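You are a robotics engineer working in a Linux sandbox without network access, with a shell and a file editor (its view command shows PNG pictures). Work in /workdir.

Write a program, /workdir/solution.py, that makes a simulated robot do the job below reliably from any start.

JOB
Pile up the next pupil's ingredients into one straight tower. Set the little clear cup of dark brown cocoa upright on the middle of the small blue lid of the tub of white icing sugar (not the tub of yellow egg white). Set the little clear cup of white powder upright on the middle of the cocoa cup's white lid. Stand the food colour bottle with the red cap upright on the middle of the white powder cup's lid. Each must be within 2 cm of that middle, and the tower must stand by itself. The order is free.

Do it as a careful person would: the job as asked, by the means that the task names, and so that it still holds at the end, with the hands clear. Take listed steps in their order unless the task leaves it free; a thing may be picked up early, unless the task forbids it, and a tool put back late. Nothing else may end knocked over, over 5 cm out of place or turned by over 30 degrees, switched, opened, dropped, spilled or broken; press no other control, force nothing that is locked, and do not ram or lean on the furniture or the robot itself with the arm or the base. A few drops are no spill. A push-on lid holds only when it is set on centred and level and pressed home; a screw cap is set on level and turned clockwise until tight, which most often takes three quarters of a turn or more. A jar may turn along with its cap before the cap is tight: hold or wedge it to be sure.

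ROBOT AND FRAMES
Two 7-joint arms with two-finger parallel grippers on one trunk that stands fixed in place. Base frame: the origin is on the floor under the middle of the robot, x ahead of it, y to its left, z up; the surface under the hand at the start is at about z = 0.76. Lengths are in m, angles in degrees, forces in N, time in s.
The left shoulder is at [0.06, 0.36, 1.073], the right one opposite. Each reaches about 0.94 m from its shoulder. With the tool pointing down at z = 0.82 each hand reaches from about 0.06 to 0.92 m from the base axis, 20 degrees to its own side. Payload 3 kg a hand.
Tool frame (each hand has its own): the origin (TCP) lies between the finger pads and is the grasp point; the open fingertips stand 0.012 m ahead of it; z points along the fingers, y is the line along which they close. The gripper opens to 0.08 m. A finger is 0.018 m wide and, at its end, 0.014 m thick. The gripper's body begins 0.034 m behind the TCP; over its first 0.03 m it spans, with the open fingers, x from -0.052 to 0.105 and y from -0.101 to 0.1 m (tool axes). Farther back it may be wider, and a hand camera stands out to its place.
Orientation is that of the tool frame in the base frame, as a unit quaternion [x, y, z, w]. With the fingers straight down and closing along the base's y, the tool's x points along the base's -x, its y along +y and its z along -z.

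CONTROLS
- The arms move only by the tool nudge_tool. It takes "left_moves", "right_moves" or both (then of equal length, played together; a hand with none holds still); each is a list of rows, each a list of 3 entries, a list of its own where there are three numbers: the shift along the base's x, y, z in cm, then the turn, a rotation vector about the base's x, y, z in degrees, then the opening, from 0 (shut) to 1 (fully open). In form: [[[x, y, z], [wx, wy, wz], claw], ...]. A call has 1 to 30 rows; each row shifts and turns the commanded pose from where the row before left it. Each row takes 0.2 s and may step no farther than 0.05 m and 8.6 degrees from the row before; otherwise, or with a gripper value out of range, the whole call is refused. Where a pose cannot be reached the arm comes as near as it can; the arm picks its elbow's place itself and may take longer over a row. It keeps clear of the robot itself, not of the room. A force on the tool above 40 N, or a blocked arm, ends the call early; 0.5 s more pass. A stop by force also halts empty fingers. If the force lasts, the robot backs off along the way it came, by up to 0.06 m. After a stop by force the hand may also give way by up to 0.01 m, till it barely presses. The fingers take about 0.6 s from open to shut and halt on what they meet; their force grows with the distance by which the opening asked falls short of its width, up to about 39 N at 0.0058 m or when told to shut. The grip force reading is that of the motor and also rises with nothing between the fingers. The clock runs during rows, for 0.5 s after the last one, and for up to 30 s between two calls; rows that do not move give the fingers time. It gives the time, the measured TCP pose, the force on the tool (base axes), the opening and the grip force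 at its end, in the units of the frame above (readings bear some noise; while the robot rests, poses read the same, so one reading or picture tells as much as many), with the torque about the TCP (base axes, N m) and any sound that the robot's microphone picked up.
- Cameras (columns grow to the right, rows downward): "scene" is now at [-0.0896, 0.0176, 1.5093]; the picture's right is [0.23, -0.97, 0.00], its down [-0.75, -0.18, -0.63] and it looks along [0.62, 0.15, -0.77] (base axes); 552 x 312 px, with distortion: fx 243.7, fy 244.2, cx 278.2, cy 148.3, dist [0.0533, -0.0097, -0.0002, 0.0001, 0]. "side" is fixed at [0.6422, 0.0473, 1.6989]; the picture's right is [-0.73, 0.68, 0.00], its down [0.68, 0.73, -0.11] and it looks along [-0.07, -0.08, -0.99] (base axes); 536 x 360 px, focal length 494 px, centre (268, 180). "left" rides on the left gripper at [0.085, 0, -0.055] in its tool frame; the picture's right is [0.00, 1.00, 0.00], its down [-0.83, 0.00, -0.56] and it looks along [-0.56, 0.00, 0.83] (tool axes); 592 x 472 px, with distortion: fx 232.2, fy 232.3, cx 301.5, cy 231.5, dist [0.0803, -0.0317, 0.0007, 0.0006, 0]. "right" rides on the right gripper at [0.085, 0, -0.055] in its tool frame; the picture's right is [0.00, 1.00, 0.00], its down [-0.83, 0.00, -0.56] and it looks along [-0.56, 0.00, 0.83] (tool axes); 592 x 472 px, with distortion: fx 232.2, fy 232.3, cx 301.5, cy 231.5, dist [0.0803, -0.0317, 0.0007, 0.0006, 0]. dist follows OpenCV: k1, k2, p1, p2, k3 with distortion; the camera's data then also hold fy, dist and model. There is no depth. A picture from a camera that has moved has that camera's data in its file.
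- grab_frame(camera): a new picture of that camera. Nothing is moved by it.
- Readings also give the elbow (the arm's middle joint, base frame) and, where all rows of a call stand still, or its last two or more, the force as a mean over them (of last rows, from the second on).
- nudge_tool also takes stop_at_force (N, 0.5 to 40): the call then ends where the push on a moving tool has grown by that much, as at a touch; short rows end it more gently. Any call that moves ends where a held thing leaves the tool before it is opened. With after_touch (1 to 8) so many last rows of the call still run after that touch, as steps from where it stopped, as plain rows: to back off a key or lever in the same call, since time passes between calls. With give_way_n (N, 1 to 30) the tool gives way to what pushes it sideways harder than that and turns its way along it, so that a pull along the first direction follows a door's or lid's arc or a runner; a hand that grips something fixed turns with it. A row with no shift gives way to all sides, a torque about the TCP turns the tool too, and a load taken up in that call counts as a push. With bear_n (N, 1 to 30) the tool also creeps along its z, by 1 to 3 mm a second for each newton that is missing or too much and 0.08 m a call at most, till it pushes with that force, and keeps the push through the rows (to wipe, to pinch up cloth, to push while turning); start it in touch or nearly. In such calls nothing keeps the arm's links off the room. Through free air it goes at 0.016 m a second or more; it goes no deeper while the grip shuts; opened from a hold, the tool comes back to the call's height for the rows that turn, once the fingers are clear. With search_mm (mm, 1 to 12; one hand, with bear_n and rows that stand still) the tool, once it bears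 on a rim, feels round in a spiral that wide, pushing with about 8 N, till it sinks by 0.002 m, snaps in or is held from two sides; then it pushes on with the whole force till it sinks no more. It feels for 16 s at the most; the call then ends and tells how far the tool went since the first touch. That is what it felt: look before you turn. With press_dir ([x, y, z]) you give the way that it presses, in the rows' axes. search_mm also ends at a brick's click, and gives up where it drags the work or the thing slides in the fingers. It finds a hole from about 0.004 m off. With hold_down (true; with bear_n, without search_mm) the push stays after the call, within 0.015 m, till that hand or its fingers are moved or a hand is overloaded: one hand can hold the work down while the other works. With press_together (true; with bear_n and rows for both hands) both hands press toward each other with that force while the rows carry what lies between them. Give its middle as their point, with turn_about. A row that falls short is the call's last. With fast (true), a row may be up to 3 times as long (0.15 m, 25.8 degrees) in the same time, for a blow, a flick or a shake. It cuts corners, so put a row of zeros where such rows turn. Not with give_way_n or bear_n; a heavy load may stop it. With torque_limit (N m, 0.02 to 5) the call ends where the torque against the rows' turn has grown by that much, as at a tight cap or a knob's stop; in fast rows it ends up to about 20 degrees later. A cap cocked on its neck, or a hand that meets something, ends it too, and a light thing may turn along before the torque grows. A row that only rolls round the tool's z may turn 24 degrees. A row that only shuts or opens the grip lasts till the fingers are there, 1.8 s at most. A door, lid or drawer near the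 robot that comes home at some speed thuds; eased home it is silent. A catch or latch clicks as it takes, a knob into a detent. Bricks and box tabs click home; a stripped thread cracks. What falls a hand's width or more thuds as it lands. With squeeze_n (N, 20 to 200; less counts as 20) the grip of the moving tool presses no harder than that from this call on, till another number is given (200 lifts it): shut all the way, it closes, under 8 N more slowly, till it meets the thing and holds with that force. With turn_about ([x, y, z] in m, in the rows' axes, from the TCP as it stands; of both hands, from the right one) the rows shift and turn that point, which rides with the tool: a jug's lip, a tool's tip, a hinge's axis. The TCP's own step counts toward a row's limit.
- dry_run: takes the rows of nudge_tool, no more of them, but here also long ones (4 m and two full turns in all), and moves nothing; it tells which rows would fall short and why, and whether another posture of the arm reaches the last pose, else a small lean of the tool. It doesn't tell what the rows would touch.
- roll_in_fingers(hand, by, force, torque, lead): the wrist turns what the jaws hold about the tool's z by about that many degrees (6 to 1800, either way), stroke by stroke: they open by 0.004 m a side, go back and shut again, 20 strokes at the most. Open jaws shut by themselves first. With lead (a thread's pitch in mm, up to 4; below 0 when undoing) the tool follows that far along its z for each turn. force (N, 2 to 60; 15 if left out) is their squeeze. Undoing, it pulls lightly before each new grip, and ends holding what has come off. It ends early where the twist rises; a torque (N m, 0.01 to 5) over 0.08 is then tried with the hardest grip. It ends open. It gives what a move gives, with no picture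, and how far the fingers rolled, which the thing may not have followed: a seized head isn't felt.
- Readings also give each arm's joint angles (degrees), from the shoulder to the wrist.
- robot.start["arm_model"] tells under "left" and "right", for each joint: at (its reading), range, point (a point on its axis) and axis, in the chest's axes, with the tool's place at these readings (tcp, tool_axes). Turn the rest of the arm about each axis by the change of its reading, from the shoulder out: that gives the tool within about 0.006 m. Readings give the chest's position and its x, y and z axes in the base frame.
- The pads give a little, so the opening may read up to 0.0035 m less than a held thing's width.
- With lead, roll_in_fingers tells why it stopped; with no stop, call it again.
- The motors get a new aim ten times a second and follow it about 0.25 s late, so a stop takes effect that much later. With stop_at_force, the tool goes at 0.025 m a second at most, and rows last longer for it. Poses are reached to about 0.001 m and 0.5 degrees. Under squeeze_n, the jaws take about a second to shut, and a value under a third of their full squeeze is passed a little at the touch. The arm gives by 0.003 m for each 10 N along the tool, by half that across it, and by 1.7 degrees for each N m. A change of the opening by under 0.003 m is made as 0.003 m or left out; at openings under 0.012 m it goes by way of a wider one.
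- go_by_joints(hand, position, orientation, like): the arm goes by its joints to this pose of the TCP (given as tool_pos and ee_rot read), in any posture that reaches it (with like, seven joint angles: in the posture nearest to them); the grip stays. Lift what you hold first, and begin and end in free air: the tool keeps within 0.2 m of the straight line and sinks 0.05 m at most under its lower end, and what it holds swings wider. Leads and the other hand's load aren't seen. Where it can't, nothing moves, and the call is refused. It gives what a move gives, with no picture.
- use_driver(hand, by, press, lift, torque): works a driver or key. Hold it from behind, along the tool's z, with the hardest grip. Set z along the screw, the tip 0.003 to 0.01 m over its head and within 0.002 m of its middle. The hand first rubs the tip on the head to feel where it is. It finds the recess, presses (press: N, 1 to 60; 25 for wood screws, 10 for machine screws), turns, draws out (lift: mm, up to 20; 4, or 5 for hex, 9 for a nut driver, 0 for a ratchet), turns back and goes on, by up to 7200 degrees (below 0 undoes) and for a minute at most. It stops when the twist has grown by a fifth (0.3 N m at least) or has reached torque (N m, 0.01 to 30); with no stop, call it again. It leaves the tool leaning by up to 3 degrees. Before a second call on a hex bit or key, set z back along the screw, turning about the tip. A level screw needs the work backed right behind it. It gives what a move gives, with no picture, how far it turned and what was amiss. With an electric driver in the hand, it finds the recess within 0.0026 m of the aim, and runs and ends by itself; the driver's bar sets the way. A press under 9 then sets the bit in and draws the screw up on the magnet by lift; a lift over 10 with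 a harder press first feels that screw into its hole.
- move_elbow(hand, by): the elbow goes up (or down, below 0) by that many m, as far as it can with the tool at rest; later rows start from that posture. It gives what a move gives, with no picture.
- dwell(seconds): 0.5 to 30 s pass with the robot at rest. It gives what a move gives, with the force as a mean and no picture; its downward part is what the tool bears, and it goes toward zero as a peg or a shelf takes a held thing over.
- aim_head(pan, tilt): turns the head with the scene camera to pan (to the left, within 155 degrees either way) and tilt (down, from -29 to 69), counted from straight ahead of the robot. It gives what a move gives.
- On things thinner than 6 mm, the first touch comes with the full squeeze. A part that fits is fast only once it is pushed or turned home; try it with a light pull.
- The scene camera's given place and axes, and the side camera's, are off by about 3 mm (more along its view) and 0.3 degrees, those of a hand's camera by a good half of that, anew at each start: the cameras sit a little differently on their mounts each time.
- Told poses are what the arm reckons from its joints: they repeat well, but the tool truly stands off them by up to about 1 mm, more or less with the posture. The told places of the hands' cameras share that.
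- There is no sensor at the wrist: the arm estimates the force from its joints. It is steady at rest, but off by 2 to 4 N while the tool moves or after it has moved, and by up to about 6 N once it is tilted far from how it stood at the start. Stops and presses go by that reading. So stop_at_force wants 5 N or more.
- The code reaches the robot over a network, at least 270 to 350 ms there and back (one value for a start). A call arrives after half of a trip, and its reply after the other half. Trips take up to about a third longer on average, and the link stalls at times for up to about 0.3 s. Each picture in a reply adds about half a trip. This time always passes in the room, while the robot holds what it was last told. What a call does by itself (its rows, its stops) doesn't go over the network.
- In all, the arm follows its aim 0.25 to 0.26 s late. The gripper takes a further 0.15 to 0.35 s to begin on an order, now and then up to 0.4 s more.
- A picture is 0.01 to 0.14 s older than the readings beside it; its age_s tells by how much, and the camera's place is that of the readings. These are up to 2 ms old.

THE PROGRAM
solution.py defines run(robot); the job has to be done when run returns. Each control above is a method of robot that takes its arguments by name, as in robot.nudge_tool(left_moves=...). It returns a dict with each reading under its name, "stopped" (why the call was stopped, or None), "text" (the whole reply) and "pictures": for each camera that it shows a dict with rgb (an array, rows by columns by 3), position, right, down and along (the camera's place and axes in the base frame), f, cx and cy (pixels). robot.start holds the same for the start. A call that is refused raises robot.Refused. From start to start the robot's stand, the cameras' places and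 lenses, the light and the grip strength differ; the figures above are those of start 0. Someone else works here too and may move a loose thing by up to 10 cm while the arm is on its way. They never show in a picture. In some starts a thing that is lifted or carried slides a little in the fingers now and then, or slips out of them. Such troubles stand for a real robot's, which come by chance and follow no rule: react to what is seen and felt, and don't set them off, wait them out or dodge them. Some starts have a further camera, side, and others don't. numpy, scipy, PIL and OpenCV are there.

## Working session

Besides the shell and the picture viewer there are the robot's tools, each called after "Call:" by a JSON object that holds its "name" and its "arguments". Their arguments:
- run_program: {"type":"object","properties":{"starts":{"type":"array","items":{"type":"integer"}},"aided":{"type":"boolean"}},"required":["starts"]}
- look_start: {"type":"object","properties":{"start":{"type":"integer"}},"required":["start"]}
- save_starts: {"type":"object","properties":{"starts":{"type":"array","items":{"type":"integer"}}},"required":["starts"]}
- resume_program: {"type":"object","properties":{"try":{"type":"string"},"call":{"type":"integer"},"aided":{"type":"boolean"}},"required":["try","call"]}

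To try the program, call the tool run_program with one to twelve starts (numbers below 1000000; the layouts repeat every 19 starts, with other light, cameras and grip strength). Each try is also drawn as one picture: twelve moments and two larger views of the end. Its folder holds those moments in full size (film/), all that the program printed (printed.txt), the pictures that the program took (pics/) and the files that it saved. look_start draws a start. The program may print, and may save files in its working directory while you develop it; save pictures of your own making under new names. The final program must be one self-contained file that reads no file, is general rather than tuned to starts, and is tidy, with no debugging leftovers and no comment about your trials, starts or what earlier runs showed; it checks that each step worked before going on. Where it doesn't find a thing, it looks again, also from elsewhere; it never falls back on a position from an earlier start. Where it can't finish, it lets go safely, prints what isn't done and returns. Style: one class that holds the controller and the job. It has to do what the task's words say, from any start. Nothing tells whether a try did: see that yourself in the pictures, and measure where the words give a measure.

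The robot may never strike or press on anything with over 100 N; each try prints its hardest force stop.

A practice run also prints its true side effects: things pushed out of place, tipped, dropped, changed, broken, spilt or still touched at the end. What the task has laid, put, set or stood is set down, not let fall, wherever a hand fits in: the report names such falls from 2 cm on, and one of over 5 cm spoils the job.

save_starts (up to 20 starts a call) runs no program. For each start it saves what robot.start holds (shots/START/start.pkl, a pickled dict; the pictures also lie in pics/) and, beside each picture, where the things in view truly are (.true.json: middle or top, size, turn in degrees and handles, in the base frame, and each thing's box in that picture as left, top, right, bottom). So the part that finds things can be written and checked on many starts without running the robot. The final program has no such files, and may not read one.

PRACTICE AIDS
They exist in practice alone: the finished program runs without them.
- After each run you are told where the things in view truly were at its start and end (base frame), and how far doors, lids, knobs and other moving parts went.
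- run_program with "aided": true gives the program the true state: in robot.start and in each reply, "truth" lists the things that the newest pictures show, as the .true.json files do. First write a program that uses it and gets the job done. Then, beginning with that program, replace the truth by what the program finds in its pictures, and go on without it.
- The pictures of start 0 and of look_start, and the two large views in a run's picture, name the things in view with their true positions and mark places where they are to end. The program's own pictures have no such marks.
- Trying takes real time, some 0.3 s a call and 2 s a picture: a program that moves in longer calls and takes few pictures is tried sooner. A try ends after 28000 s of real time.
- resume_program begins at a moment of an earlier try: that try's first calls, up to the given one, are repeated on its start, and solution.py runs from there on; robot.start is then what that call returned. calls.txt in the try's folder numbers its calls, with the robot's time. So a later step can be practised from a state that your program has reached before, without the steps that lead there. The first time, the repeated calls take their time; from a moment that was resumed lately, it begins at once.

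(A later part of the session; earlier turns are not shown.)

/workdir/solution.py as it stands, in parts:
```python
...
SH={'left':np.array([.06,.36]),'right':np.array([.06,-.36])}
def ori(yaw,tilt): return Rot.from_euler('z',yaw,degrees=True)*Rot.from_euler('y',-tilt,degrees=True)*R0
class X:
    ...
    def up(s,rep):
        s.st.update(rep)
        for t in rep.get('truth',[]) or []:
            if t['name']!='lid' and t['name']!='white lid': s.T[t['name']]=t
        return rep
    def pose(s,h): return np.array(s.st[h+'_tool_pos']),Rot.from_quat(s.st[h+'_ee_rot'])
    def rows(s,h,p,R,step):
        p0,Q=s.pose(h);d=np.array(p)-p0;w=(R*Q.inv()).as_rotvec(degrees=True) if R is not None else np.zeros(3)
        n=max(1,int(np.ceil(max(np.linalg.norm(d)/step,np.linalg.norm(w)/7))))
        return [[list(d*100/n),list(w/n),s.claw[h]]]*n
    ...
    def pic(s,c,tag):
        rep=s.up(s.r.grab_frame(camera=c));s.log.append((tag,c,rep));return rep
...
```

View /workdir/v/a.png

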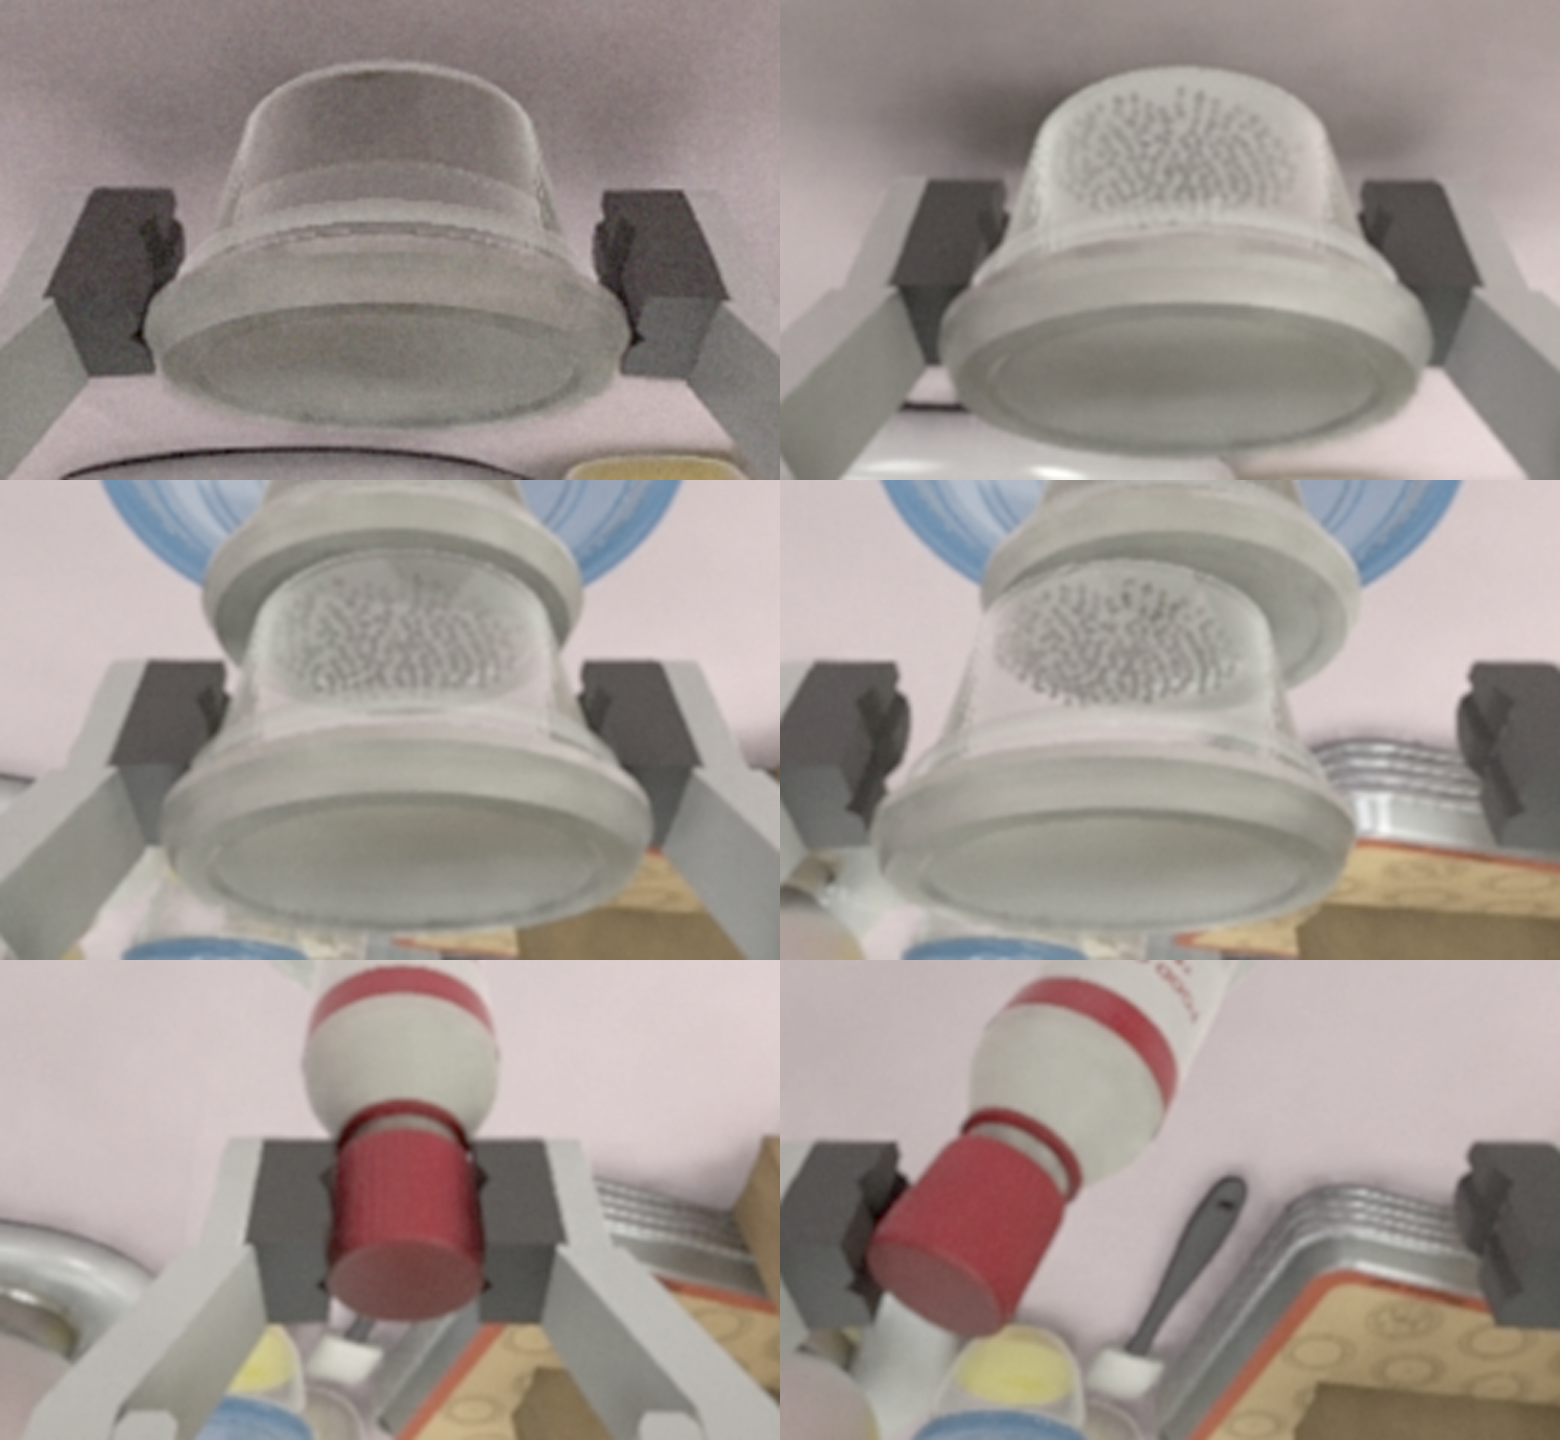

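```bash
cd /workdir; sed -n '1,/^def run/p' solution.py | head -n -1 > lib0.py; cat lib0.py > solution.py; cat >> solution.py <<'E'
def tr(x,n):
    t=x.T[n];return f"{t['centre']} tilt {t['tilt']} yaw {t['yaw']} z {t['foot_top_z']}"
def run(robot):
    import builtins
    x=X(robot);h='right'
    def q(h,p,R,step=.04,**k):
        return x.up(x.r.nudge_tool(**{h+'_moves':x.rows(h,p,R,step)},**k))
    def gr(cs,**k):
        x.claw[h]=cs[-1]
        return x.up(x.r.nudge_tool(**{h+'_moves':[[[0,0,0],[0,0,0],c] for c in cs]},**k))
    def rd(rep): return f"{rep[h+'_tool_pos']} F {rep[h+'_contact_force']} w {rep[h+'_gripper_width']} g {rep[h+'_grasp_force']} t {rep['time']} {rep['stopped']}"
    for name,trials in [('cream of tartar portion cup',[(.017,12,0,0),(.017,12,-.001,1),(.027,12,0,0),(.027,12,-.0015,0),(.027,12,-.0015,1),(.029,12,0,1)]),
        ('red food colour bottle',[(.082,0,0,1),(.080,0,-.001,1),(.082,0,.001,0),(.082,0,0,0),(.082,0,-.0015,1),(.082,0,-.0015,0)])]:
        c=np.array(x.T[name]['centre']);v=c[:2]-SH[h];yaw=np.degrees(np.arctan2(v[1],v[0]));u=v/np.linalg.norm(v)
        p,_=x.pose(h);q(h,[p[0],p[1],max(p[2],.96)],None)
        q(h,[*c[:2],.96],ori(yaw,trials[0][1]));x.pic(h,'')
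        for gz,tilt,dz,slow in trials:
            R=ori(yaw,tilt);c=np.array(x.T[name]['centre'])
            if x.T[name]['tilt']>5: break
            print('---',name,gz,dz,slow,tr(x,name))
            q(h,[*c[:2],.76+gz+.03],R);q(h,[*c[:2],.76+gz],R,.01)
            rep=gr([0,0],squeeze_n=20);print(' grip',rd(rep),tr(x,name))
            rep=q(h,[*c[:2],.76+gz+.02],R,.01);print(' lift',rd(rep),tr(x,name))
            q(h,[*c[:2],.76+gz+.004],R,.01)
            rep=q(h,[*c[:2],.76+gz+dz],R,.001);print(' down',rd(rep),tr(x,name))
            w=rep[h+'_gripper_width']
            if slow:
                rep=gr([w/.08+.02]*3+[w/.08+.06]*3);print(' ease',rd(rep),tr(x,name))
            rep=gr([1,1]);print(' open',rd(rep),tr(x,name))
            rep=q(h,[*c[:2],.76+gz+.04],R,.01);print(' up  ',rd(rep),tr(x,name))
E
```

```text
(no output)
```

Call:
{"name": "resume_program", "arguments": {"try": "002_start2", "call": 36, "aided": true}}

```text
start 2: the program ran to its end; ended at 257 s after 108 calls; force stops 1, the hardest at 42 N; side effects: none; picture: runs/003_start2/film.png
truly, at the start (base frame, m): cocoa portion cup middle [0.8, 0.1, 0.774], turned -90.0 degrees; small blue lid middle [0.62, 0.05, 0.818], turned -90.0 degrees; cream of tartar portion cup middle [0.82, -0.05, 0.774], turned -90.0 degrees; white lid middle [0.8, 0.1, 0.789], turned -90.0 degrees; red food colour bottle middle [0.65, -0.12, 0.801], turned -90.0 degrees; white lid middle [0.82, -0.05, 0.789], turned -90.0 degrees; clamshell lid middle [0.733, 0.425, 1.026], turned to 180.0 degrees (shut 0.0, open 180.0); paper gift bag middle [0.74, 0.431, 0.894]; lid middle [0.65, -0.12, 0.838], turned -90.0 degrees; piping template sheet middle [0.757, 0.434, 0.897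], its own corners [[0.722, 0.517, 0.76], [0.789, 0.35, 0.76], [0.781, 0.347, 1.036], [0.713, 0.514, 1.036]], 15% lying open; clear clamshell box middle [0.736, 0.426, 0.846], turned 112.0 degrees; icing sugar tub middle [0.62, 0.05, 0.788], turned -90.0 degrees; dial middle [0.72, -0.27, 0.808], turned to 0.0 degrees (shut 0.0, open 355.0); kitchen timer middle [0.72, -0.27, 0.777], turned -100.0 degrees; sponge middle [0.67, -0.49, 0.776]; clamshell lid middle [0.944, 0.387, 1.063], turned to 180.0 degrees (shut 0.0, open 180.0)
truly, at the end (base frame, m): cocoa portion cup middle [0.62, 0.05, 0.833], turned -90.0 degrees; small blue lid middle [0.62, 0.05, 0.818], turned -90.0 degrees; cream of tartar portion cup middle [0.82, -0.044, 0.774], turned -89.0 degrees; white lid middle [0.62, 0.05, 0.848], turned -90.0 degrees; red food colour bottle middle [0.652, -0.113, 0.801], turned -78.0 degrees; white lid middle [0.82, -0.044, 0.789], turned -89.0 degrees; lid middle [0.652, -0.113, 0.838], turned -78.0 degrees; dial middle [0.72, -0.27, 0.808], turned to 0.0 degrees (shut 0.0, open 355.0); icing sugar tub middle [0.62, 0.05, 0.788], turned -90.0 degrees; kitchen timer middle [0.72, -0.27, 0.777], turned -100.0 degrees; lid middle [0.84, -0.305, 0.838], turned -82.0 degrees; green food colour bottle middle [0.84, -0.305, 0.801], turned -82.0 degrees; lid middle [0.9, -0.25, 0.838], turned -74.0 degrees; blue food colour bottle middle [0.9, -0.25, 0.801], turned -74.0 degrees; lid middle [0.9, -0.305, 0.838], turned -66.0 degrees; yellow food colour bottle middle [0.9, -0.305, 0.801], turned -66.0 degrees
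truly, parts that move: clamshell lid turns from 0 (shut) to 180 (open) degrees: 180 at the start, 180 to 180 on the way, 180 at the end; dial turns from 0 (shut) to 355 (open) degrees: 0 at the start, 0 to 0 on the way, 0 at the end; clamshell lid turns from 0 (shut) to 180 (open) degrees: 180 at the start, 180 to 180 on the way, 180 at the end; clamshell lid turns from 0 (shut) to 180 (open) degrees: 180 at the start, 180 to 180 on the way, 180 at the end; kitchen scale tare button slides from 0 (shut) to 2 (open) mm: -0 at the start, -0 to -0 on the way, -0 at the end; white mixer whisk turns from 0 (shut) to 360 (open) degrees: 0 at the start, 0 to 0 on the way, 0 at the end; white mixer planetary hub turns from 0 (shut) to 360 (open) degrees: -0 at the start, -0 to -0 on the way, -0 at the end
aw -90.0 z [0.76, 0.843]
 lift [0.6502, -0.118, 0.8625] F [1.6, -0.4, 0.3] w 0.0113 g 0.0 t 208.0 stopped in row 3 (right hand): the held thing left the tool; the commanded pose is now the measured one [0.65, -0.118, 0.801] tilt 0 yaw -87.0 z [0.76, 0.843]
 down [0.6549, -0.1167, 0.8592] F [1.1, -2.4, 4.0] w 0.001 g 0.2 t 212.3 stopped in row 12 (right hand): the force on the tool passed its limit at 42 N (the readings are from after the stop); the commanded pose is now the measured one [0.651, -0.117, 0.801] tilt 0 yaw -87.0 z [0.76, 0.843]
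 open [0.6546, -0.1173, 0.8592] F [0.8, -2.4, -0.7] w 0.08 g 0.1 t 215.0 None [0.651, -0.117, 0.801] tilt 0 yaw -87.0 z [0.76, 0.843]
 up   [0.6485, -0.1177, 0.8809] F [1.1, -0.5, -0.1] w 0.08 g 0.0 t 216.6 None [0.651, -0.117, 0.801] tilt 0 yaw -87.0 z [0.76, 0.843]
--- red food colour bottle 0.082 -0.0015 1 [0.651, -0.117, 0.801] tilt 0 yaw -87.0 z [0.76, 0.843]
 grip [0.6514, -0.1178, 0.8423] F [0.3, -0.6, 0.2] w 0.0192 g 17.0 t 223.9 None [0.651, -0.117, 0.802] tilt 1 yaw -87.0 z [0.76, 0.843]
 lift [0.6512, -0.1163, 0.8613] F [-0.1, 0.3, 0.1] w 0.0199 g 0.0 t 225.2 None [0.65, -0.114, 0.802] tilt 1 yaw -81.0 z [0.76, 0.844]
 down [0.6538, -0.1149, 0.8591] F [-4.5, -3.1, 32.4] w 0.0 g 4.5 t 230.6 None [0.652, -0.114, 0.802] tilt 2 yaw -81.0 z [0.759, 0.844]
 ease [0.6544, -0.115, 0.8588] F [-3.9, -2.9, 34.0] w 0.0029 g 0.0 t 232.8 None [0.652, -0.114, 0.801] tilt 2 yaw -81.0 z [0.76, 0.843]
 open [0.6554, -0.1152, 0.8592] F [0.5, 0.0, -1.1] w 0.08 g 0.1 t 235.8 None [0.651, -0.114, 0.801] tilt 0 yaw -81.0 z [0.76, 0.843]
 up   [0.6469, -0.1175, 0.8631] F [2.6, -0.3, -1.4] w 0.08 g 0.2 t 237.3 None [0.651, -0.114, 0.801] tilt 0 yaw -81.0 z [0.76, 0.843]
--- red food colour bottle 0.082 -0.0015 0 [0.651, -0.114, 0.801] tilt 0 yaw -81.0 z [0.76, 0.843]
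 grip [0.6512, -0.1137, 0.8419] F [1.9, -0.8, 1.0] w 0.019 g 17.1 t 244.8 None [0.651, -0.113, 0.802] tilt 1 yaw -81.0 z [0.76, 0.843]
 lift [0.6512, -0.1143, 0.8612] F [2.5, 0.1, -0.3] w 0.0189 g 16.6 t 246.3 None [0.651, -0.114, 0.807] tilt 1 yaw -77.0 z [0.765, 0.849]
 down [0.653, -0.1134, 0.847] F [-2.0, -3.6, 27.1] w 0.0189 g 23.1 t 252.0 None [0.651, -0.113, 0.801] tilt 1 yaw -78.0 z [0.76, 0.843]
 open [0.6535, -0.113, 0.8473] F [1.2, -1.2, 0.8] w 0.0796 g 0.0 t 255.1 None [0.652, -0.113, 0.801] tilt 0 yaw -78.0 z [0.76, 0.843]
 up   [0.6465, -0.1155, 0.8667] F [0.9, -0.7, -0.1] w 0.0796 g 0.1 t 256.8 None [0.652, -0.113, 0.801] tilt 0 yaw -78.0 z [0.76, 0.843]
```

```bash
cd /workdir; cat $(ls -d runs/* | tail -1)/printed.txt
```

```text
--- cream of tartar portion cup 0.017 0 0 [0.82, -0.05, 0.774] tilt 0 yaw -90.0 z [0.76, 0.788]
 grip [0.8207, -0.0502, 0.7778] F [-0.7, 0.0, 1.7] w 0.0491 g 17.4 t 58.8 None [0.82, -0.049, 0.774] tilt 0 yaw -90.0 z [0.76, 0.789]
 lift [0.8195, -0.0497, 0.7958] F [0.6, -1.6, -1.3] w 0.0491 g 17.5 t 60.0 None [0.819, -0.049, 0.792] tilt 0 yaw -90.0 z [0.778, 0.807]
 down [0.8208, -0.0506, 0.7774] F [0.4, -1.4, 2.2] w 0.0491 g 17.5 t 63.2 None [0.821, -0.049, 0.774] tilt 0 yaw -90.0 z [0.76, 0.789]
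 open [0.8204, -0.0506, 0.7772] F [0.0, -1.3, 0.3] w 0.08 g 0.1 t 65.1 None [0.82, -0.049, 0.774] tilt 0 yaw -90.0 z [0.76, 0.788]
 up   [0.8199, -0.0498, 0.8173] F [1.0, -2.1, 0.4] w 0.08 g 0.1 t 66.9 None [0.82, -0.049, 0.774] tilt 0 yaw -90.0 z [0.76, 0.788]
--- cream of tartar portion cup 0.017 -0.001 1 [0.82, -0.049, 0.774] tilt 0 yaw -90.0 z [0.76, 0.788]
 grip [0.8203, -0.0491, 0.7766] F [1.1, -2.2, 1.4] w 0.0489 g 17.3 t 72.7 None [0.82, -0.048, 0.774] tilt 0 yaw -90.0 z [0.76, 0.789]
 lift [0.82, -0.0491, 0.7966] F [-0.1, -2.3, 2.0] w 0.0489 g 17.0 t 74.3 None [0.819, -0.048, 0.794] tilt 0 yaw -90.0 z [0.78, 0.808]
 down [0.8204, -0.0494, 0.7767] F [1.2, -3.2, -0.9] w 0.0489 g 17.6 t 77.5 None [0.82, -0.048, 0.774] tilt 0 yaw -90.0 z [0.76, 0.789]
 ease [0.8203, -0.0494, 0.7762] F [1.3, -3.2, -1.4] w 0.055 g 0.1 t 79.8 None [0.82, -0.048, 0.774] tilt 0 yaw -90.0 z [0.76, 0.788]
 open [0.8203, -0.0494, 0.7762] F [1.3, -3.1, -1.4] w 0.08 g 0.1 t 81.4 None [0.82, -0.048, 0.774] tilt 0 yaw -90.0 z [0.76, 0.788]
 up   [0.8199, -0.0489, 0.8172] F [0.8, -0.9, 1.1] w 0.08 g 0.2 t 83.3 None [0.82, -0.048, 0.774] tilt 0 yaw -90.0 z [0.76, 0.788]
--- cream of tartar portion cup 0.027 0 0 [0.82, -0.048, 0.774] tilt 0 yaw -90.0 z [0.76, 0.788]
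 grip [0.8196, -0.048, 0.7868] F [-0.3, -0.5, 1.0] w 0.0597 g 17.1 t 88.6 None [0.819, -0.047, 0.774] tilt 0 yaw -90.0 z [0.76, 0.789]
 lift [0.8197, -0.0479, 0.8061] F [1.0, -1.2, 0.1] w 0.0597 g 16.5 t 90.1 None [0.819, -0.047, 0.794] tilt 0 yaw -90.0 z [0.779, 0.808]
 down [0.8203, -0.049, 0.7869] F [-0.4, -2.8, 0.5] w 0.0597 g 16.2 t 93.3 None [0.82, -0.048, 0.774] tilt 0 yaw -90.0 z [0.76, 0.789]
 open [0.8202, -0.0489, 0.7869] F [-0.4, -2.6, -0.3] w 0.0797 g 0.0 t 95.0 None [0.82, -0.048, 0.774] tilt 0 yaw -90.0 z [0.76, 0.788]
 up   [0.8205, -0.0478, 0.8271] F [1.0, -1.8, -1.1] w 0.0797 g 0.1 t 96.8 None [0.82, -0.048, 0.774] tilt 0 yaw -90.0 z [0.76, 0.788]
--- cream of tartar portion cup 0.027 -0.0015 0 [0.82, -0.048, 0.774] tilt 0 yaw -90.0 z [0.76, 0.788]
 grip [0.8193, -0.0475, 0.7864] F [0.8, -0.5, -1.5] w 0.0601 g 17.0 t 102.4 None [0.819, -0.046, 0.774] tilt 0 yaw -90.0 z [0.76, 0.788]
 lift [0.8202, -0.0489, 0.8068] F [2.0, -0.2, 0.1] w 0.0599 g 17.3 t 103.9 None [0.82, -0.047, 0.795] tilt 1 yaw -90.0 z [0.78, 0.809]
 down [0.8201, -0.0484, 0.7864] F [1.5, -1.7, 1.7] w 0.0599 g 17.0 t 107.5 None [0.82, -0.047, 0.774] tilt 0 yaw -90.0 z [0.76, 0.789]
 open [0.8196, -0.0483, 0.7852] F [0.5, -2.0, -0.1] w 0.08 g 0.1 t 109.2 None [0.82, -0.047, 0.774] tilt 0 yaw -90.0 z [0.76, 0.788]
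 up   [0.82, -0.0478, 0.8267] F [1.8, -2.1, 1.0] w 0.08 g 0.0 t 111.1 None [0.82, -0.047, 0.774] tilt 0 yaw -90.0 z [0.76, 0.788]
--- cream of tartar portion cup 0.027 -0.0015 1 [0.82, -0.047, 0.774] tilt 0 yaw -90.0 z [0.76, 0.788]
 grip [0.8198, -0.0471, 0.787] F [0.8, -1.5, 1.4] w 0.0595 g 16.4 t 116.4 None [0.819, -0.046, 0.774] tilt 0 yaw -89.0 z [0.76, 0.788]
 lift [0.8198, -0.0473, 0.8066] F [1.6, -1.9, 0.4] w 0.0595 g 16.7 t 118.0 None [0.82, -0.046, 0.794] tilt 0 yaw -89.0 z [0.78, 0.808]
 down [0.8202, -0.047, 0.787] F [-1.3, 0.0, 3.0] w 0.0595 g 17.0 t 121.6 None [0.82, -0.046, 0.774] tilt 0 yaw -89.0 z [0.76, 0.788]
 ease [0.8197, -0.0472, 0.7849] F [0.1, -0.9, -0.2] w 0.0657 g 0.0 t 123.9 None [0.82, -0.046, 0.774] tilt 0 yaw -89.0 z [0.76, 0.788]
 open [0.8197, -0.0471, 0.7848] F [0.0, -0.9, -0.1] w 0.0796 g 0.0 t 125.6 None [0.82, -0.046, 0.774] tilt 0 yaw -89.0 z [0.76, 0.788]
 up   [0.8201, -0.0473, 0.8263] F [0.9, 0.5, -0.1] w 0.0796 g 0.0 t 127.5 None [0.82, -0.046, 0.774] tilt 0 yaw -89.0 z [0.76, 0.788]
--- cream of tartar portion cup 0.029 0 1 [0.82, -0.046, 0.774] tilt 0 yaw -89.0 z [0.76, 0.788]
 grip [0.8194, -0.0459, 0.7889] F [0.4, -0.2, 1.6] w 0.0597 g 16.3 t 132.8 None [0.82, -0.045, 0.774] tilt 0 yaw -89.0 z [0.76, 0.788]
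 lift [0.8207, -0.0458, 0.8091] F [1.1, -2.3, 0.3] w 0.0597 g 16.9 t 134.3 None [0.821, -0.045, 0.794] tilt 0 yaw -89.0 z [0.78, 0.809]
 down [0.8202, -0.0453, 0.7892] F [0.6, -1.2, 1.5] w 0.0597 g 16.9 t 137.6 None [0.82, -0.044, 0.774] tilt 0 yaw -89.0 z [0.76, 0.788]
 ease [0.8198, -0.0454, 0.7885] F [-0.1, -1.4, 0.9] w 0.0657 g 0.0 t 139.9 None [0.82, -0.044, 0.774] tilt 0 yaw -89.0 z [0.76, 0.788]
 open [0.8198, -0.0455, 0.7885] F [0.0, -1.5, 0.9] w 0.0797 g 0.0 t 141.6 None [0.82, -0.044, 0.774] tilt 0 yaw -89.0 z [0.76, 0.788]
 up   [0.82, -0.0465, 0.8288] F [0.8, -1.7, 0.1] w 0.0797 g 0.1 t 143.4 None [0.82, -0.044, 0.774] tilt 0 yaw -89.0 z [0.76, 0.788]
--- red food colour bottle 0.082 0 1 [0.65, -0.12, 0.801] tilt 0 yaw -90.0 z [0.76, 0.843]
 grip [0.6501, -0.1195, 0.842] F [0.0, -0.9, 1.3] w 0.0192 g 16.8 t 155.2 None [0.649, -0.119, 0.802] tilt 0 yaw -90.0 z [0.76, 0.843]
 lift [0.65, -0.1201, 0.8619] F [-0.1, -1.0, -1.2] w 0.0192 g 16.5 t 156.8 None [0.649, -0.119, 0.821] tilt 0 yaw -90.0 z [0.78, 0.863]
 down [0.6499, -0.1198, 0.8423] F [-0.9, -3.3, -0.1] w 0.0192 g 17.7 t 159.9 None [0.649, -0.119, 0.801] tilt 0 yaw -90.0 z [0.76, 0.843]
 ease [0.6498, -0.1199, 0.8424] F [-0.5, -3.2, -0.1] w 0.0252 g 0.0 t 162.3 None [0.65, -0.119, 0.801] tilt 0 yaw -90.0 z [0.76, 0.843]
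 open [0.6498, -0.1199, 0.8424] F [-0.6, -3.1, -0.1] w 0.08 g 0.0 t 164.2 None [0.65, -0.119, 0.801] tilt 0 yaw -90.0 z [0.76, 0.843]
 up   [0.6499, -0.1196, 0.8813] F [3.1, -1.8, -0.8] w 0.08 g 0.0 t 165.8 None [0.65, -0.119, 0.801] tilt 0 yaw -90.0 z [0.76, 0.843]
--- red food colour bottle 0.08 -0.001 1 [0.65, -0.119, 0.801] tilt 0 yaw -90.0 z [0.76, 0.843]
 grip [0.6499, -0.1185, 0.8402] F [0.5, -0.9, 2.1] w 0.0192 g 17.5 t 172.9 None [0.65, -0.118, 0.802] tilt 1 yaw -90.0 z [0.76, 0.843]
 lift [0.6496, -0.1195, 0.8602] F [1.2, -1.6, 2.0] w 0.0192 g 17.7 t 174.2 None [0.65, -0.119, 0.822] tilt 1 yaw -90.0 z [0.78, 0.863]
 down [0.65, -0.1187, 0.8401] F [0.8, -2.7, 2.8] w 0.0192 g 17.6 t 177.4 None [0.65, -0.118, 0.802] tilt 1 yaw -90.0 z [0.76, 0.843]
 ease [0.6497, -0.1189, 0.8384] F [-0.4, -2.2, 1.0] w 0.0254 g 0.0 t 179.7 None [0.65, -0.118, 0.801] tilt 0 yaw -90.0 z [0.76, 0.843]
 open [0.6497, -0.1189, 0.8384] F [-0.4, -2.2, 1.1] w 0.0796 g 0.2 t 181.6 None [0.65, -0.118, 0.801] tilt 0 yaw -90.0 z [0.76, 0.843]
 up   [0.6504, -0.1185, 0.8798] F [1.1, -2.7, -0.6] w 0.0796 g 0.0 t 183.5 None [0.65, -0.118, 0.801] tilt 0 yaw -90.0 z [0.76, 0.843]
--- red food colour bottle 0.082 0.001 0 [0.65, -0.118, 0.801] tilt 0 yaw -90.0 z [0.76, 0.843]
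 grip [0.6501, -0.1175, 0.8425] F [1.1, -1.8, 0.8] w 0.0192 g 17.0 t 190.8 None [0.65, -0.117, 0.802] tilt 1 yaw -90.0 z [0.76, 0.843]
 lift [0.65, -0.1187, 0.8614] F [0.8, -1.2, 0.3] w 0.0192 g 16.7 t 192.0 None [0.65, -0.118, 0.821] tilt 1 yaw -91.0 z [0.779, 0.863]
 down [0.6502, -0.1183, 0.8435] F [-0.8, -1.4, -0.1] w 0.0192 g 17.0 t 195.0 None [0.65, -0.118, 0.803] tilt 1 yaw -90.0 z [0.761, 0.845]
 open [0.6502, -0.1183, 0.8435] F [-0.8, -1.5, 0.4] w 0.08 g 0.1 t 197.1 None [0.65, -0.118, 0.801] tilt 0 yaw -90.0 z [0.76, 0.843]
 up   [0.6495, -0.1181, 0.8812] F [0.0, -1.4, 0.0] w 0.08 g 0.1 t 198.9 None [0.65, -0.118, 0.801] tilt 0 yaw -90.0 z [0.76, 0.843]
--- red food colour bottle 0.082 0 0 [0.65, -0.118, 0.801] tilt 0 yaw -90.0 z [0.76, 0.843]
 grip [0.6503, -0.118, 0.8413] F [0.5, -1.2, 1.2] w 0.0192 g 17.1 t 206.3 None [0.65, -0.118, 0.802] tilt 1 yaw -90.0 z [0.76, 0.843]
 lift [0.6502, -0.118, 0.8625] F [1.6, -0.4, 0.3] w 0.0113 g 0.0 t 208.0 stopped in row 3 (right hand): the held thing left the tool; the commanded pose is now the measured one [0.65, -0.118, 0.801] tilt 0 yaw -87.0 z [0.76, 0.843]
 down [0.6549, -0.1167, 0.8592] F [1.1, -2.4, 4.0] w 0.001 g 0.2 t 212.3 stopped in row 12 (right hand): the force on the tool passed its limit at 42 N (the readings are from after the stop); the commanded pose is now the measured one [0.651, -0.117, 0.801] tilt 0 yaw -87.0 z [0.76, 0.843]
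 open [0.6546, -0.1173, 0.8592] F [0.8, -2.4, -0.7] w 0.08 g 0.1 t 215.0 None [0.651, -0.117, 0.801] tilt 0 yaw -87.0 z [0.76, 0.843]
 up   [0.6485, -0.1177, 0.8809] F [1.1, -0.5, -0.1] w 0.08 g 0.0 t 216.6 None [0.651, -0.117, 0.801] tilt 0 yaw -87.0 z [0.76, 0.843]
--- red food colour bottle 0.082 -0.0015 1 [0.651, -0.117, 0.801] tilt 0 yaw -87.0 z [0.76, 0.843]
 grip [0.6514, -0.1178, 0.8423] F [0.3, -0.6, 0.2] w 0.0192 g 17.0 t 223.9 None [0.651, -0.117, 0.802] tilt 1 yaw -87.0 z [0.76, 0.843]
 lift [0.6512, -0.1163, 0.8613] F [-0.1, 0.3, 0.1] w 0.0199 g 0.0 t 225.2 None [0.65, -0.114, 0.802] tilt 1 yaw -81.0 z [0.76, 0.844]
 down [0.6538, -0.1149, 0.8591] F [-4.5, -3.1, 32.4] w 0.0 g 4.5 t 230.6 None [0.652, -0.114, 0.802] tilt 2 yaw -81.0 z [0.759, 0.844]
 ease [0.6544, -0.115, 0.8588] F [-3.9, -2.9, 34.0] w 0.0029 g 0.0 t 232.8 None [0.652, -0.114, 0.801] tilt 2 yaw -81.0 z [0.76, 0.843]
 open [0.6554, -0.1152, 0.8592] F [0.5, 0.0, -1.1] w 0.08 g 0.1 t 235.8 None [0.651, -0.114, 0.801] tilt 0 yaw -81.0 z [0.76, 0.843]
 up   [0.6469, -0.1175, 0.8631] F [2.6, -0.3, -1.4] w 0.08 g 0.2 t 237.3 None [0.651, -0.114, 0.801] tilt 0 yaw -81.0 z [0.76, 0.843]
--- red food colour bottle 0.082 -0.0015 0 [0.651, -0.114, 0.801] tilt 0 yaw -81.0 z [0.76, 0.843]
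 grip [0.6512, -0.1137, 0.8419] F [1.9, -0.8, 1.0] w 0.019 g 17.1 t 244.8 None [0.651, -0.113, 0.802] tilt 1 yaw -81.0 z [0.76, 0.843]
 lift [0.6512, -0.1143, 0.8612] F [2.5, 0.1, -0.3] w 0.0189 g 16.6 t 246.3 None [0.651, -0.114, 0.807] tilt 1 yaw -77.0 z [0.765, 0.849]
 down [0.653, -0.1134, 0.847] F [-2.0, -3.6, 27.1] w 0.0189 g 23.1 t 252.0 None [0.651, -0.113, 0.801] tilt 1 yaw -78.0 z [0.76, 0.843]
 open [0.6535, -0.113, 0.8473] F [1.2, -1.2, 0.8] w 0.0796 g 0.0 t 255.1 None [0.652, -0.113, 0.801] tilt 0 yaw -78.0 z [0.76, 0.843]
 up   [0.6465, -0.1155, 0.8667] F [0.9, -0.7, -0.1] w 0.0796 g 0.1 t 256.8 None [0.652, -0.113, 0.801] tilt 0 yaw -78.0 z [0.76, 0.843]
```

```bash
cd /workdir; cat > solution.py <<'E'
import numpy as np, pickle
from scipy.spatial.transform import Rotation as Rot
R0=Rot.from_quat([0,1,0,0])
SH={'left':np.array([.06,.36]),'right':np.array([.06,-.36])}
def ori(yaw,tilt): return Rot.from_euler('z',yaw,degrees=True)*Rot.from_euler('y',-tilt,degrees=True)*R0
CO,CR,BO,TU='cocoa portion cup','cream of tartar portion cup','red food colour bottle','small blue lid'
class X:
    def __init__(s,r):
        s.r=r;s.st=dict(r.start);s.claw={'left':1.,'right':1.};s.T={};s.log=[];s.held=None;s.up(r.start)
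        s.cmd={h:s.pose(h) for h in SH}
    def up(s,rep):
        s.st.update(rep)
        for t in rep.get('truth',[]) or []:
            n=t['name']
            if n in('lid','white lid','paper gift bag','piping template sheet','clamshell lid','clear clamshell box'): continue
            if n in s.T and n!=s.held and np.linalg.norm(np.subtract(t['centre'],s.T[n]['centre']))>.004:
                print('  !!MOVED',n,s.T[n]['centre'],'->',t['centre'],t.get('tilt'),'t',s.st['time'],s.st['left_tool_pos'],s.st['right_tool_pos'])
            s.T[n]=t
        return rep
    def pose(s,h): return np.array(s.st[h+'_tool_pos']),Rot.from_quat(s.st[h+'_ee_rot'])
    def rows(s,h,p,R,step):
        p0,Q=s.cmd[h];R=Q if R is None else R
        d=np.array(p)-p0;w=(R*Q.inv()).as_rotvec(degrees=True)
        n=max(1,int(np.ceil(max(np.linalg.norm(d)/step,np.linalg.norm(w)/7))))
        s.cmd[h]=(np.array(p,float),R)
        return [[list(d*100/n),list(w/n),s.claw[h]]]*n
    def send(s,h,rows,tag,**k):
        rep=s.up(s.r.nudge_tool(**{h+'_moves':rows},**k))
        if rep['stopped']: s.cmd[h]=s.pose(h)
        rel=''
        if s.held:
            p,R=s.pose(h);t=s.T[s.held];rel=f"rel {np.round((np.array(t['centre'])-p)*1000)} tilt {t['tilt']} foot {t['foot_top_z'][0]}"
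        print(tag,h[0],rep['time'],rep[h+'_tool_pos'],'F',rep[h+'_contact_force'],'w',rep[h+'_gripper_width'],rep[h+'_grasp_force'],rel,(rep['stopped'] or '')[:70])
        return rep
    def go(s,h,p,R=None,step=.045,tag='go',**k): return s.send(h,s.rows(h,p,R,step),tag,**k)
    def grip(s,h,cs,tag,**k):
        s.claw[h]=cs[-1];return s.send(h,[[[0,0,0],[0,0,0],c] for c in cs],tag,**k)
    def pic(s,c,tag):
        rep=s.up(s.r.grab_frame(camera=c));s.log.append(dict(tag=tag,cam=c,pic=rep['pictures'][c],truth=dict(s.T),st={k:v for k,v in s.st.items() if k not in('pictures','truth','text')}));return rep
    def park(s,h): s.go(h,[.38,SH[h][1]*1.08,1.08],ori(0,0),tag='park')
def run(robot):
    x=X(robot)
    try: job(x)
    finally: pickle.dump(x.log,open('log.pkl','wb'))
def job(x):
    print(list(x.st['pictures']))
    p,_=x.pose('left')
    x.send('left',x.rows('left',[.45,p[1],1.08],None,.045)+x.rows('left',[.38,.39,1.08],ori(0,0),.045),'park')
    x.go('right',[.56,-.08,1.07],ori(10,0));x.pic('right','survey')
    mid=(np.array(x.T[CO]['centre'])+x.T[CR]['centre'])/2
    x.go('right',[mid[0]-.19,mid[1]-.1,.93],ori(20,10));x.pic('right','low')
    last='right';top=.819
    for name,gz,ht in [(CO,.0178,.030),(CR,.0178,.030),(BO,.080,.086)]:
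      for attempt in range(5):
        c=np.array(x.T[name]['centre']);h=min(SH,key=lambda h:np.linalg.norm(c[:2]-SH[h]))
        if x.T[name]['tilt']>10: print('TIPPED');x.pic(last,'tipped');return
        if h!=last: x.park(last)
        last=h
        v=c[:2]-SH[h];d=np.linalg.norm(v);yaw=np.degrees(np.arctan2(v[1],v[0]));u=v/d
        tilt=float(np.clip((d-.765)/.0035,0,20));R=ori(yaw,tilt);print(name,h,yaw,tilt)
        if attempt==0 or x.pose(h)[0][2]>.95:
            x.go(h,[*(c[:2]-.06*u),.76+ht+.14],R);x.pic(h,name+':A')
            if np.linalg.norm(c-x.T[name]['centre'])>.02: continue
        x.go(h,[*c[:2],.76+ht+.035],R);x.pic(h,name+':B')
        if np.linalg.norm(c-x.T[name]['centre'])>.004: x.go(h,[*c[:2],.97],R);continue
        x.go(h,[*c[:2],.76+gz],R,step=.006,stop_at_force=8);x.pic(h,name+':D')
        if np.linalg.norm(c-x.T[name]['centre'])>.004: x.go(h,[*c[:2],.97],R);continue
        x.held=name
        w0=x.grip(h,[0],'grip',squeeze_n=20)[h+'_gripper_width']
        def lost(rep): return rep['stopped'] or rep[h+'_grasp_force']<8 or rep[h+'_gripper_width']<w0-.004
        rep=x.go(h,[*c[:2],.76+gz+.015],R,step=.005,tag='lift');x.pic(h,name+':F')
        if lost(rep):
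            x.grip(h,[1],'open');x.held=None;continue
        zc=max(top,.846 if name!=BO else 0)+gz+.03
        rep=x.go(h,[*c[:2],zc],R,step=.025,tag='rise')
        tub=np.array(x.T[TU]['centre'])
        if not lost(rep): rep=x.go(h,[*tub[:2],zc],R,step=.025,tag='carry')
        x.pic(h,name+':H')
        if lost(rep):
            x.grip(h,[1],'open');x.held=None;x.go(h,[*x.pose(h)[0][:2],1.02],R);x.pic(h,'lost');continue
        for k in range(2):
            tub=np.array(x.T[TU]['centre']);t=x.T[name];p=x.pose(h)[0];off=p[:2]-t['centre'][:2];hz=p[2]-t['foot_top_z'][0]
            if k==0: x.go(h,[*(tub[:2]+off),top+hz+.008],R,step=.015,tag='near');x.pic(h,name+':I')
        rep=x.go(h,[*(tub[:2]+off),top+hz-.006],R,step=.001,stop_at_force=5,tag='touch')
        w=rep[h+'_gripper_width']/.08
        x.grip(h,[w+.02,w+.02,w+.06],'ease');x.grip(h,[min(1,w+.18),min(1,w+.3)],'open')
        p=x.pose(h)[0]
        x.go(h,[*p[:2],top+ht+.04],R,step=.015,tag='up');x.held=None;x.pic(h,name+':K')
        x.claw[h]=1;top+=ht
        x.go(h,[*(p[:2]-.03*u),max(1.0,top+.08)],R);x.pic(h,name+':L')
        print('RESULT',name,x.T[name]['centre'],x.T[name]['tilt'],x.T[TU]['centre'])
        break
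E
```

```text
(no output)
```

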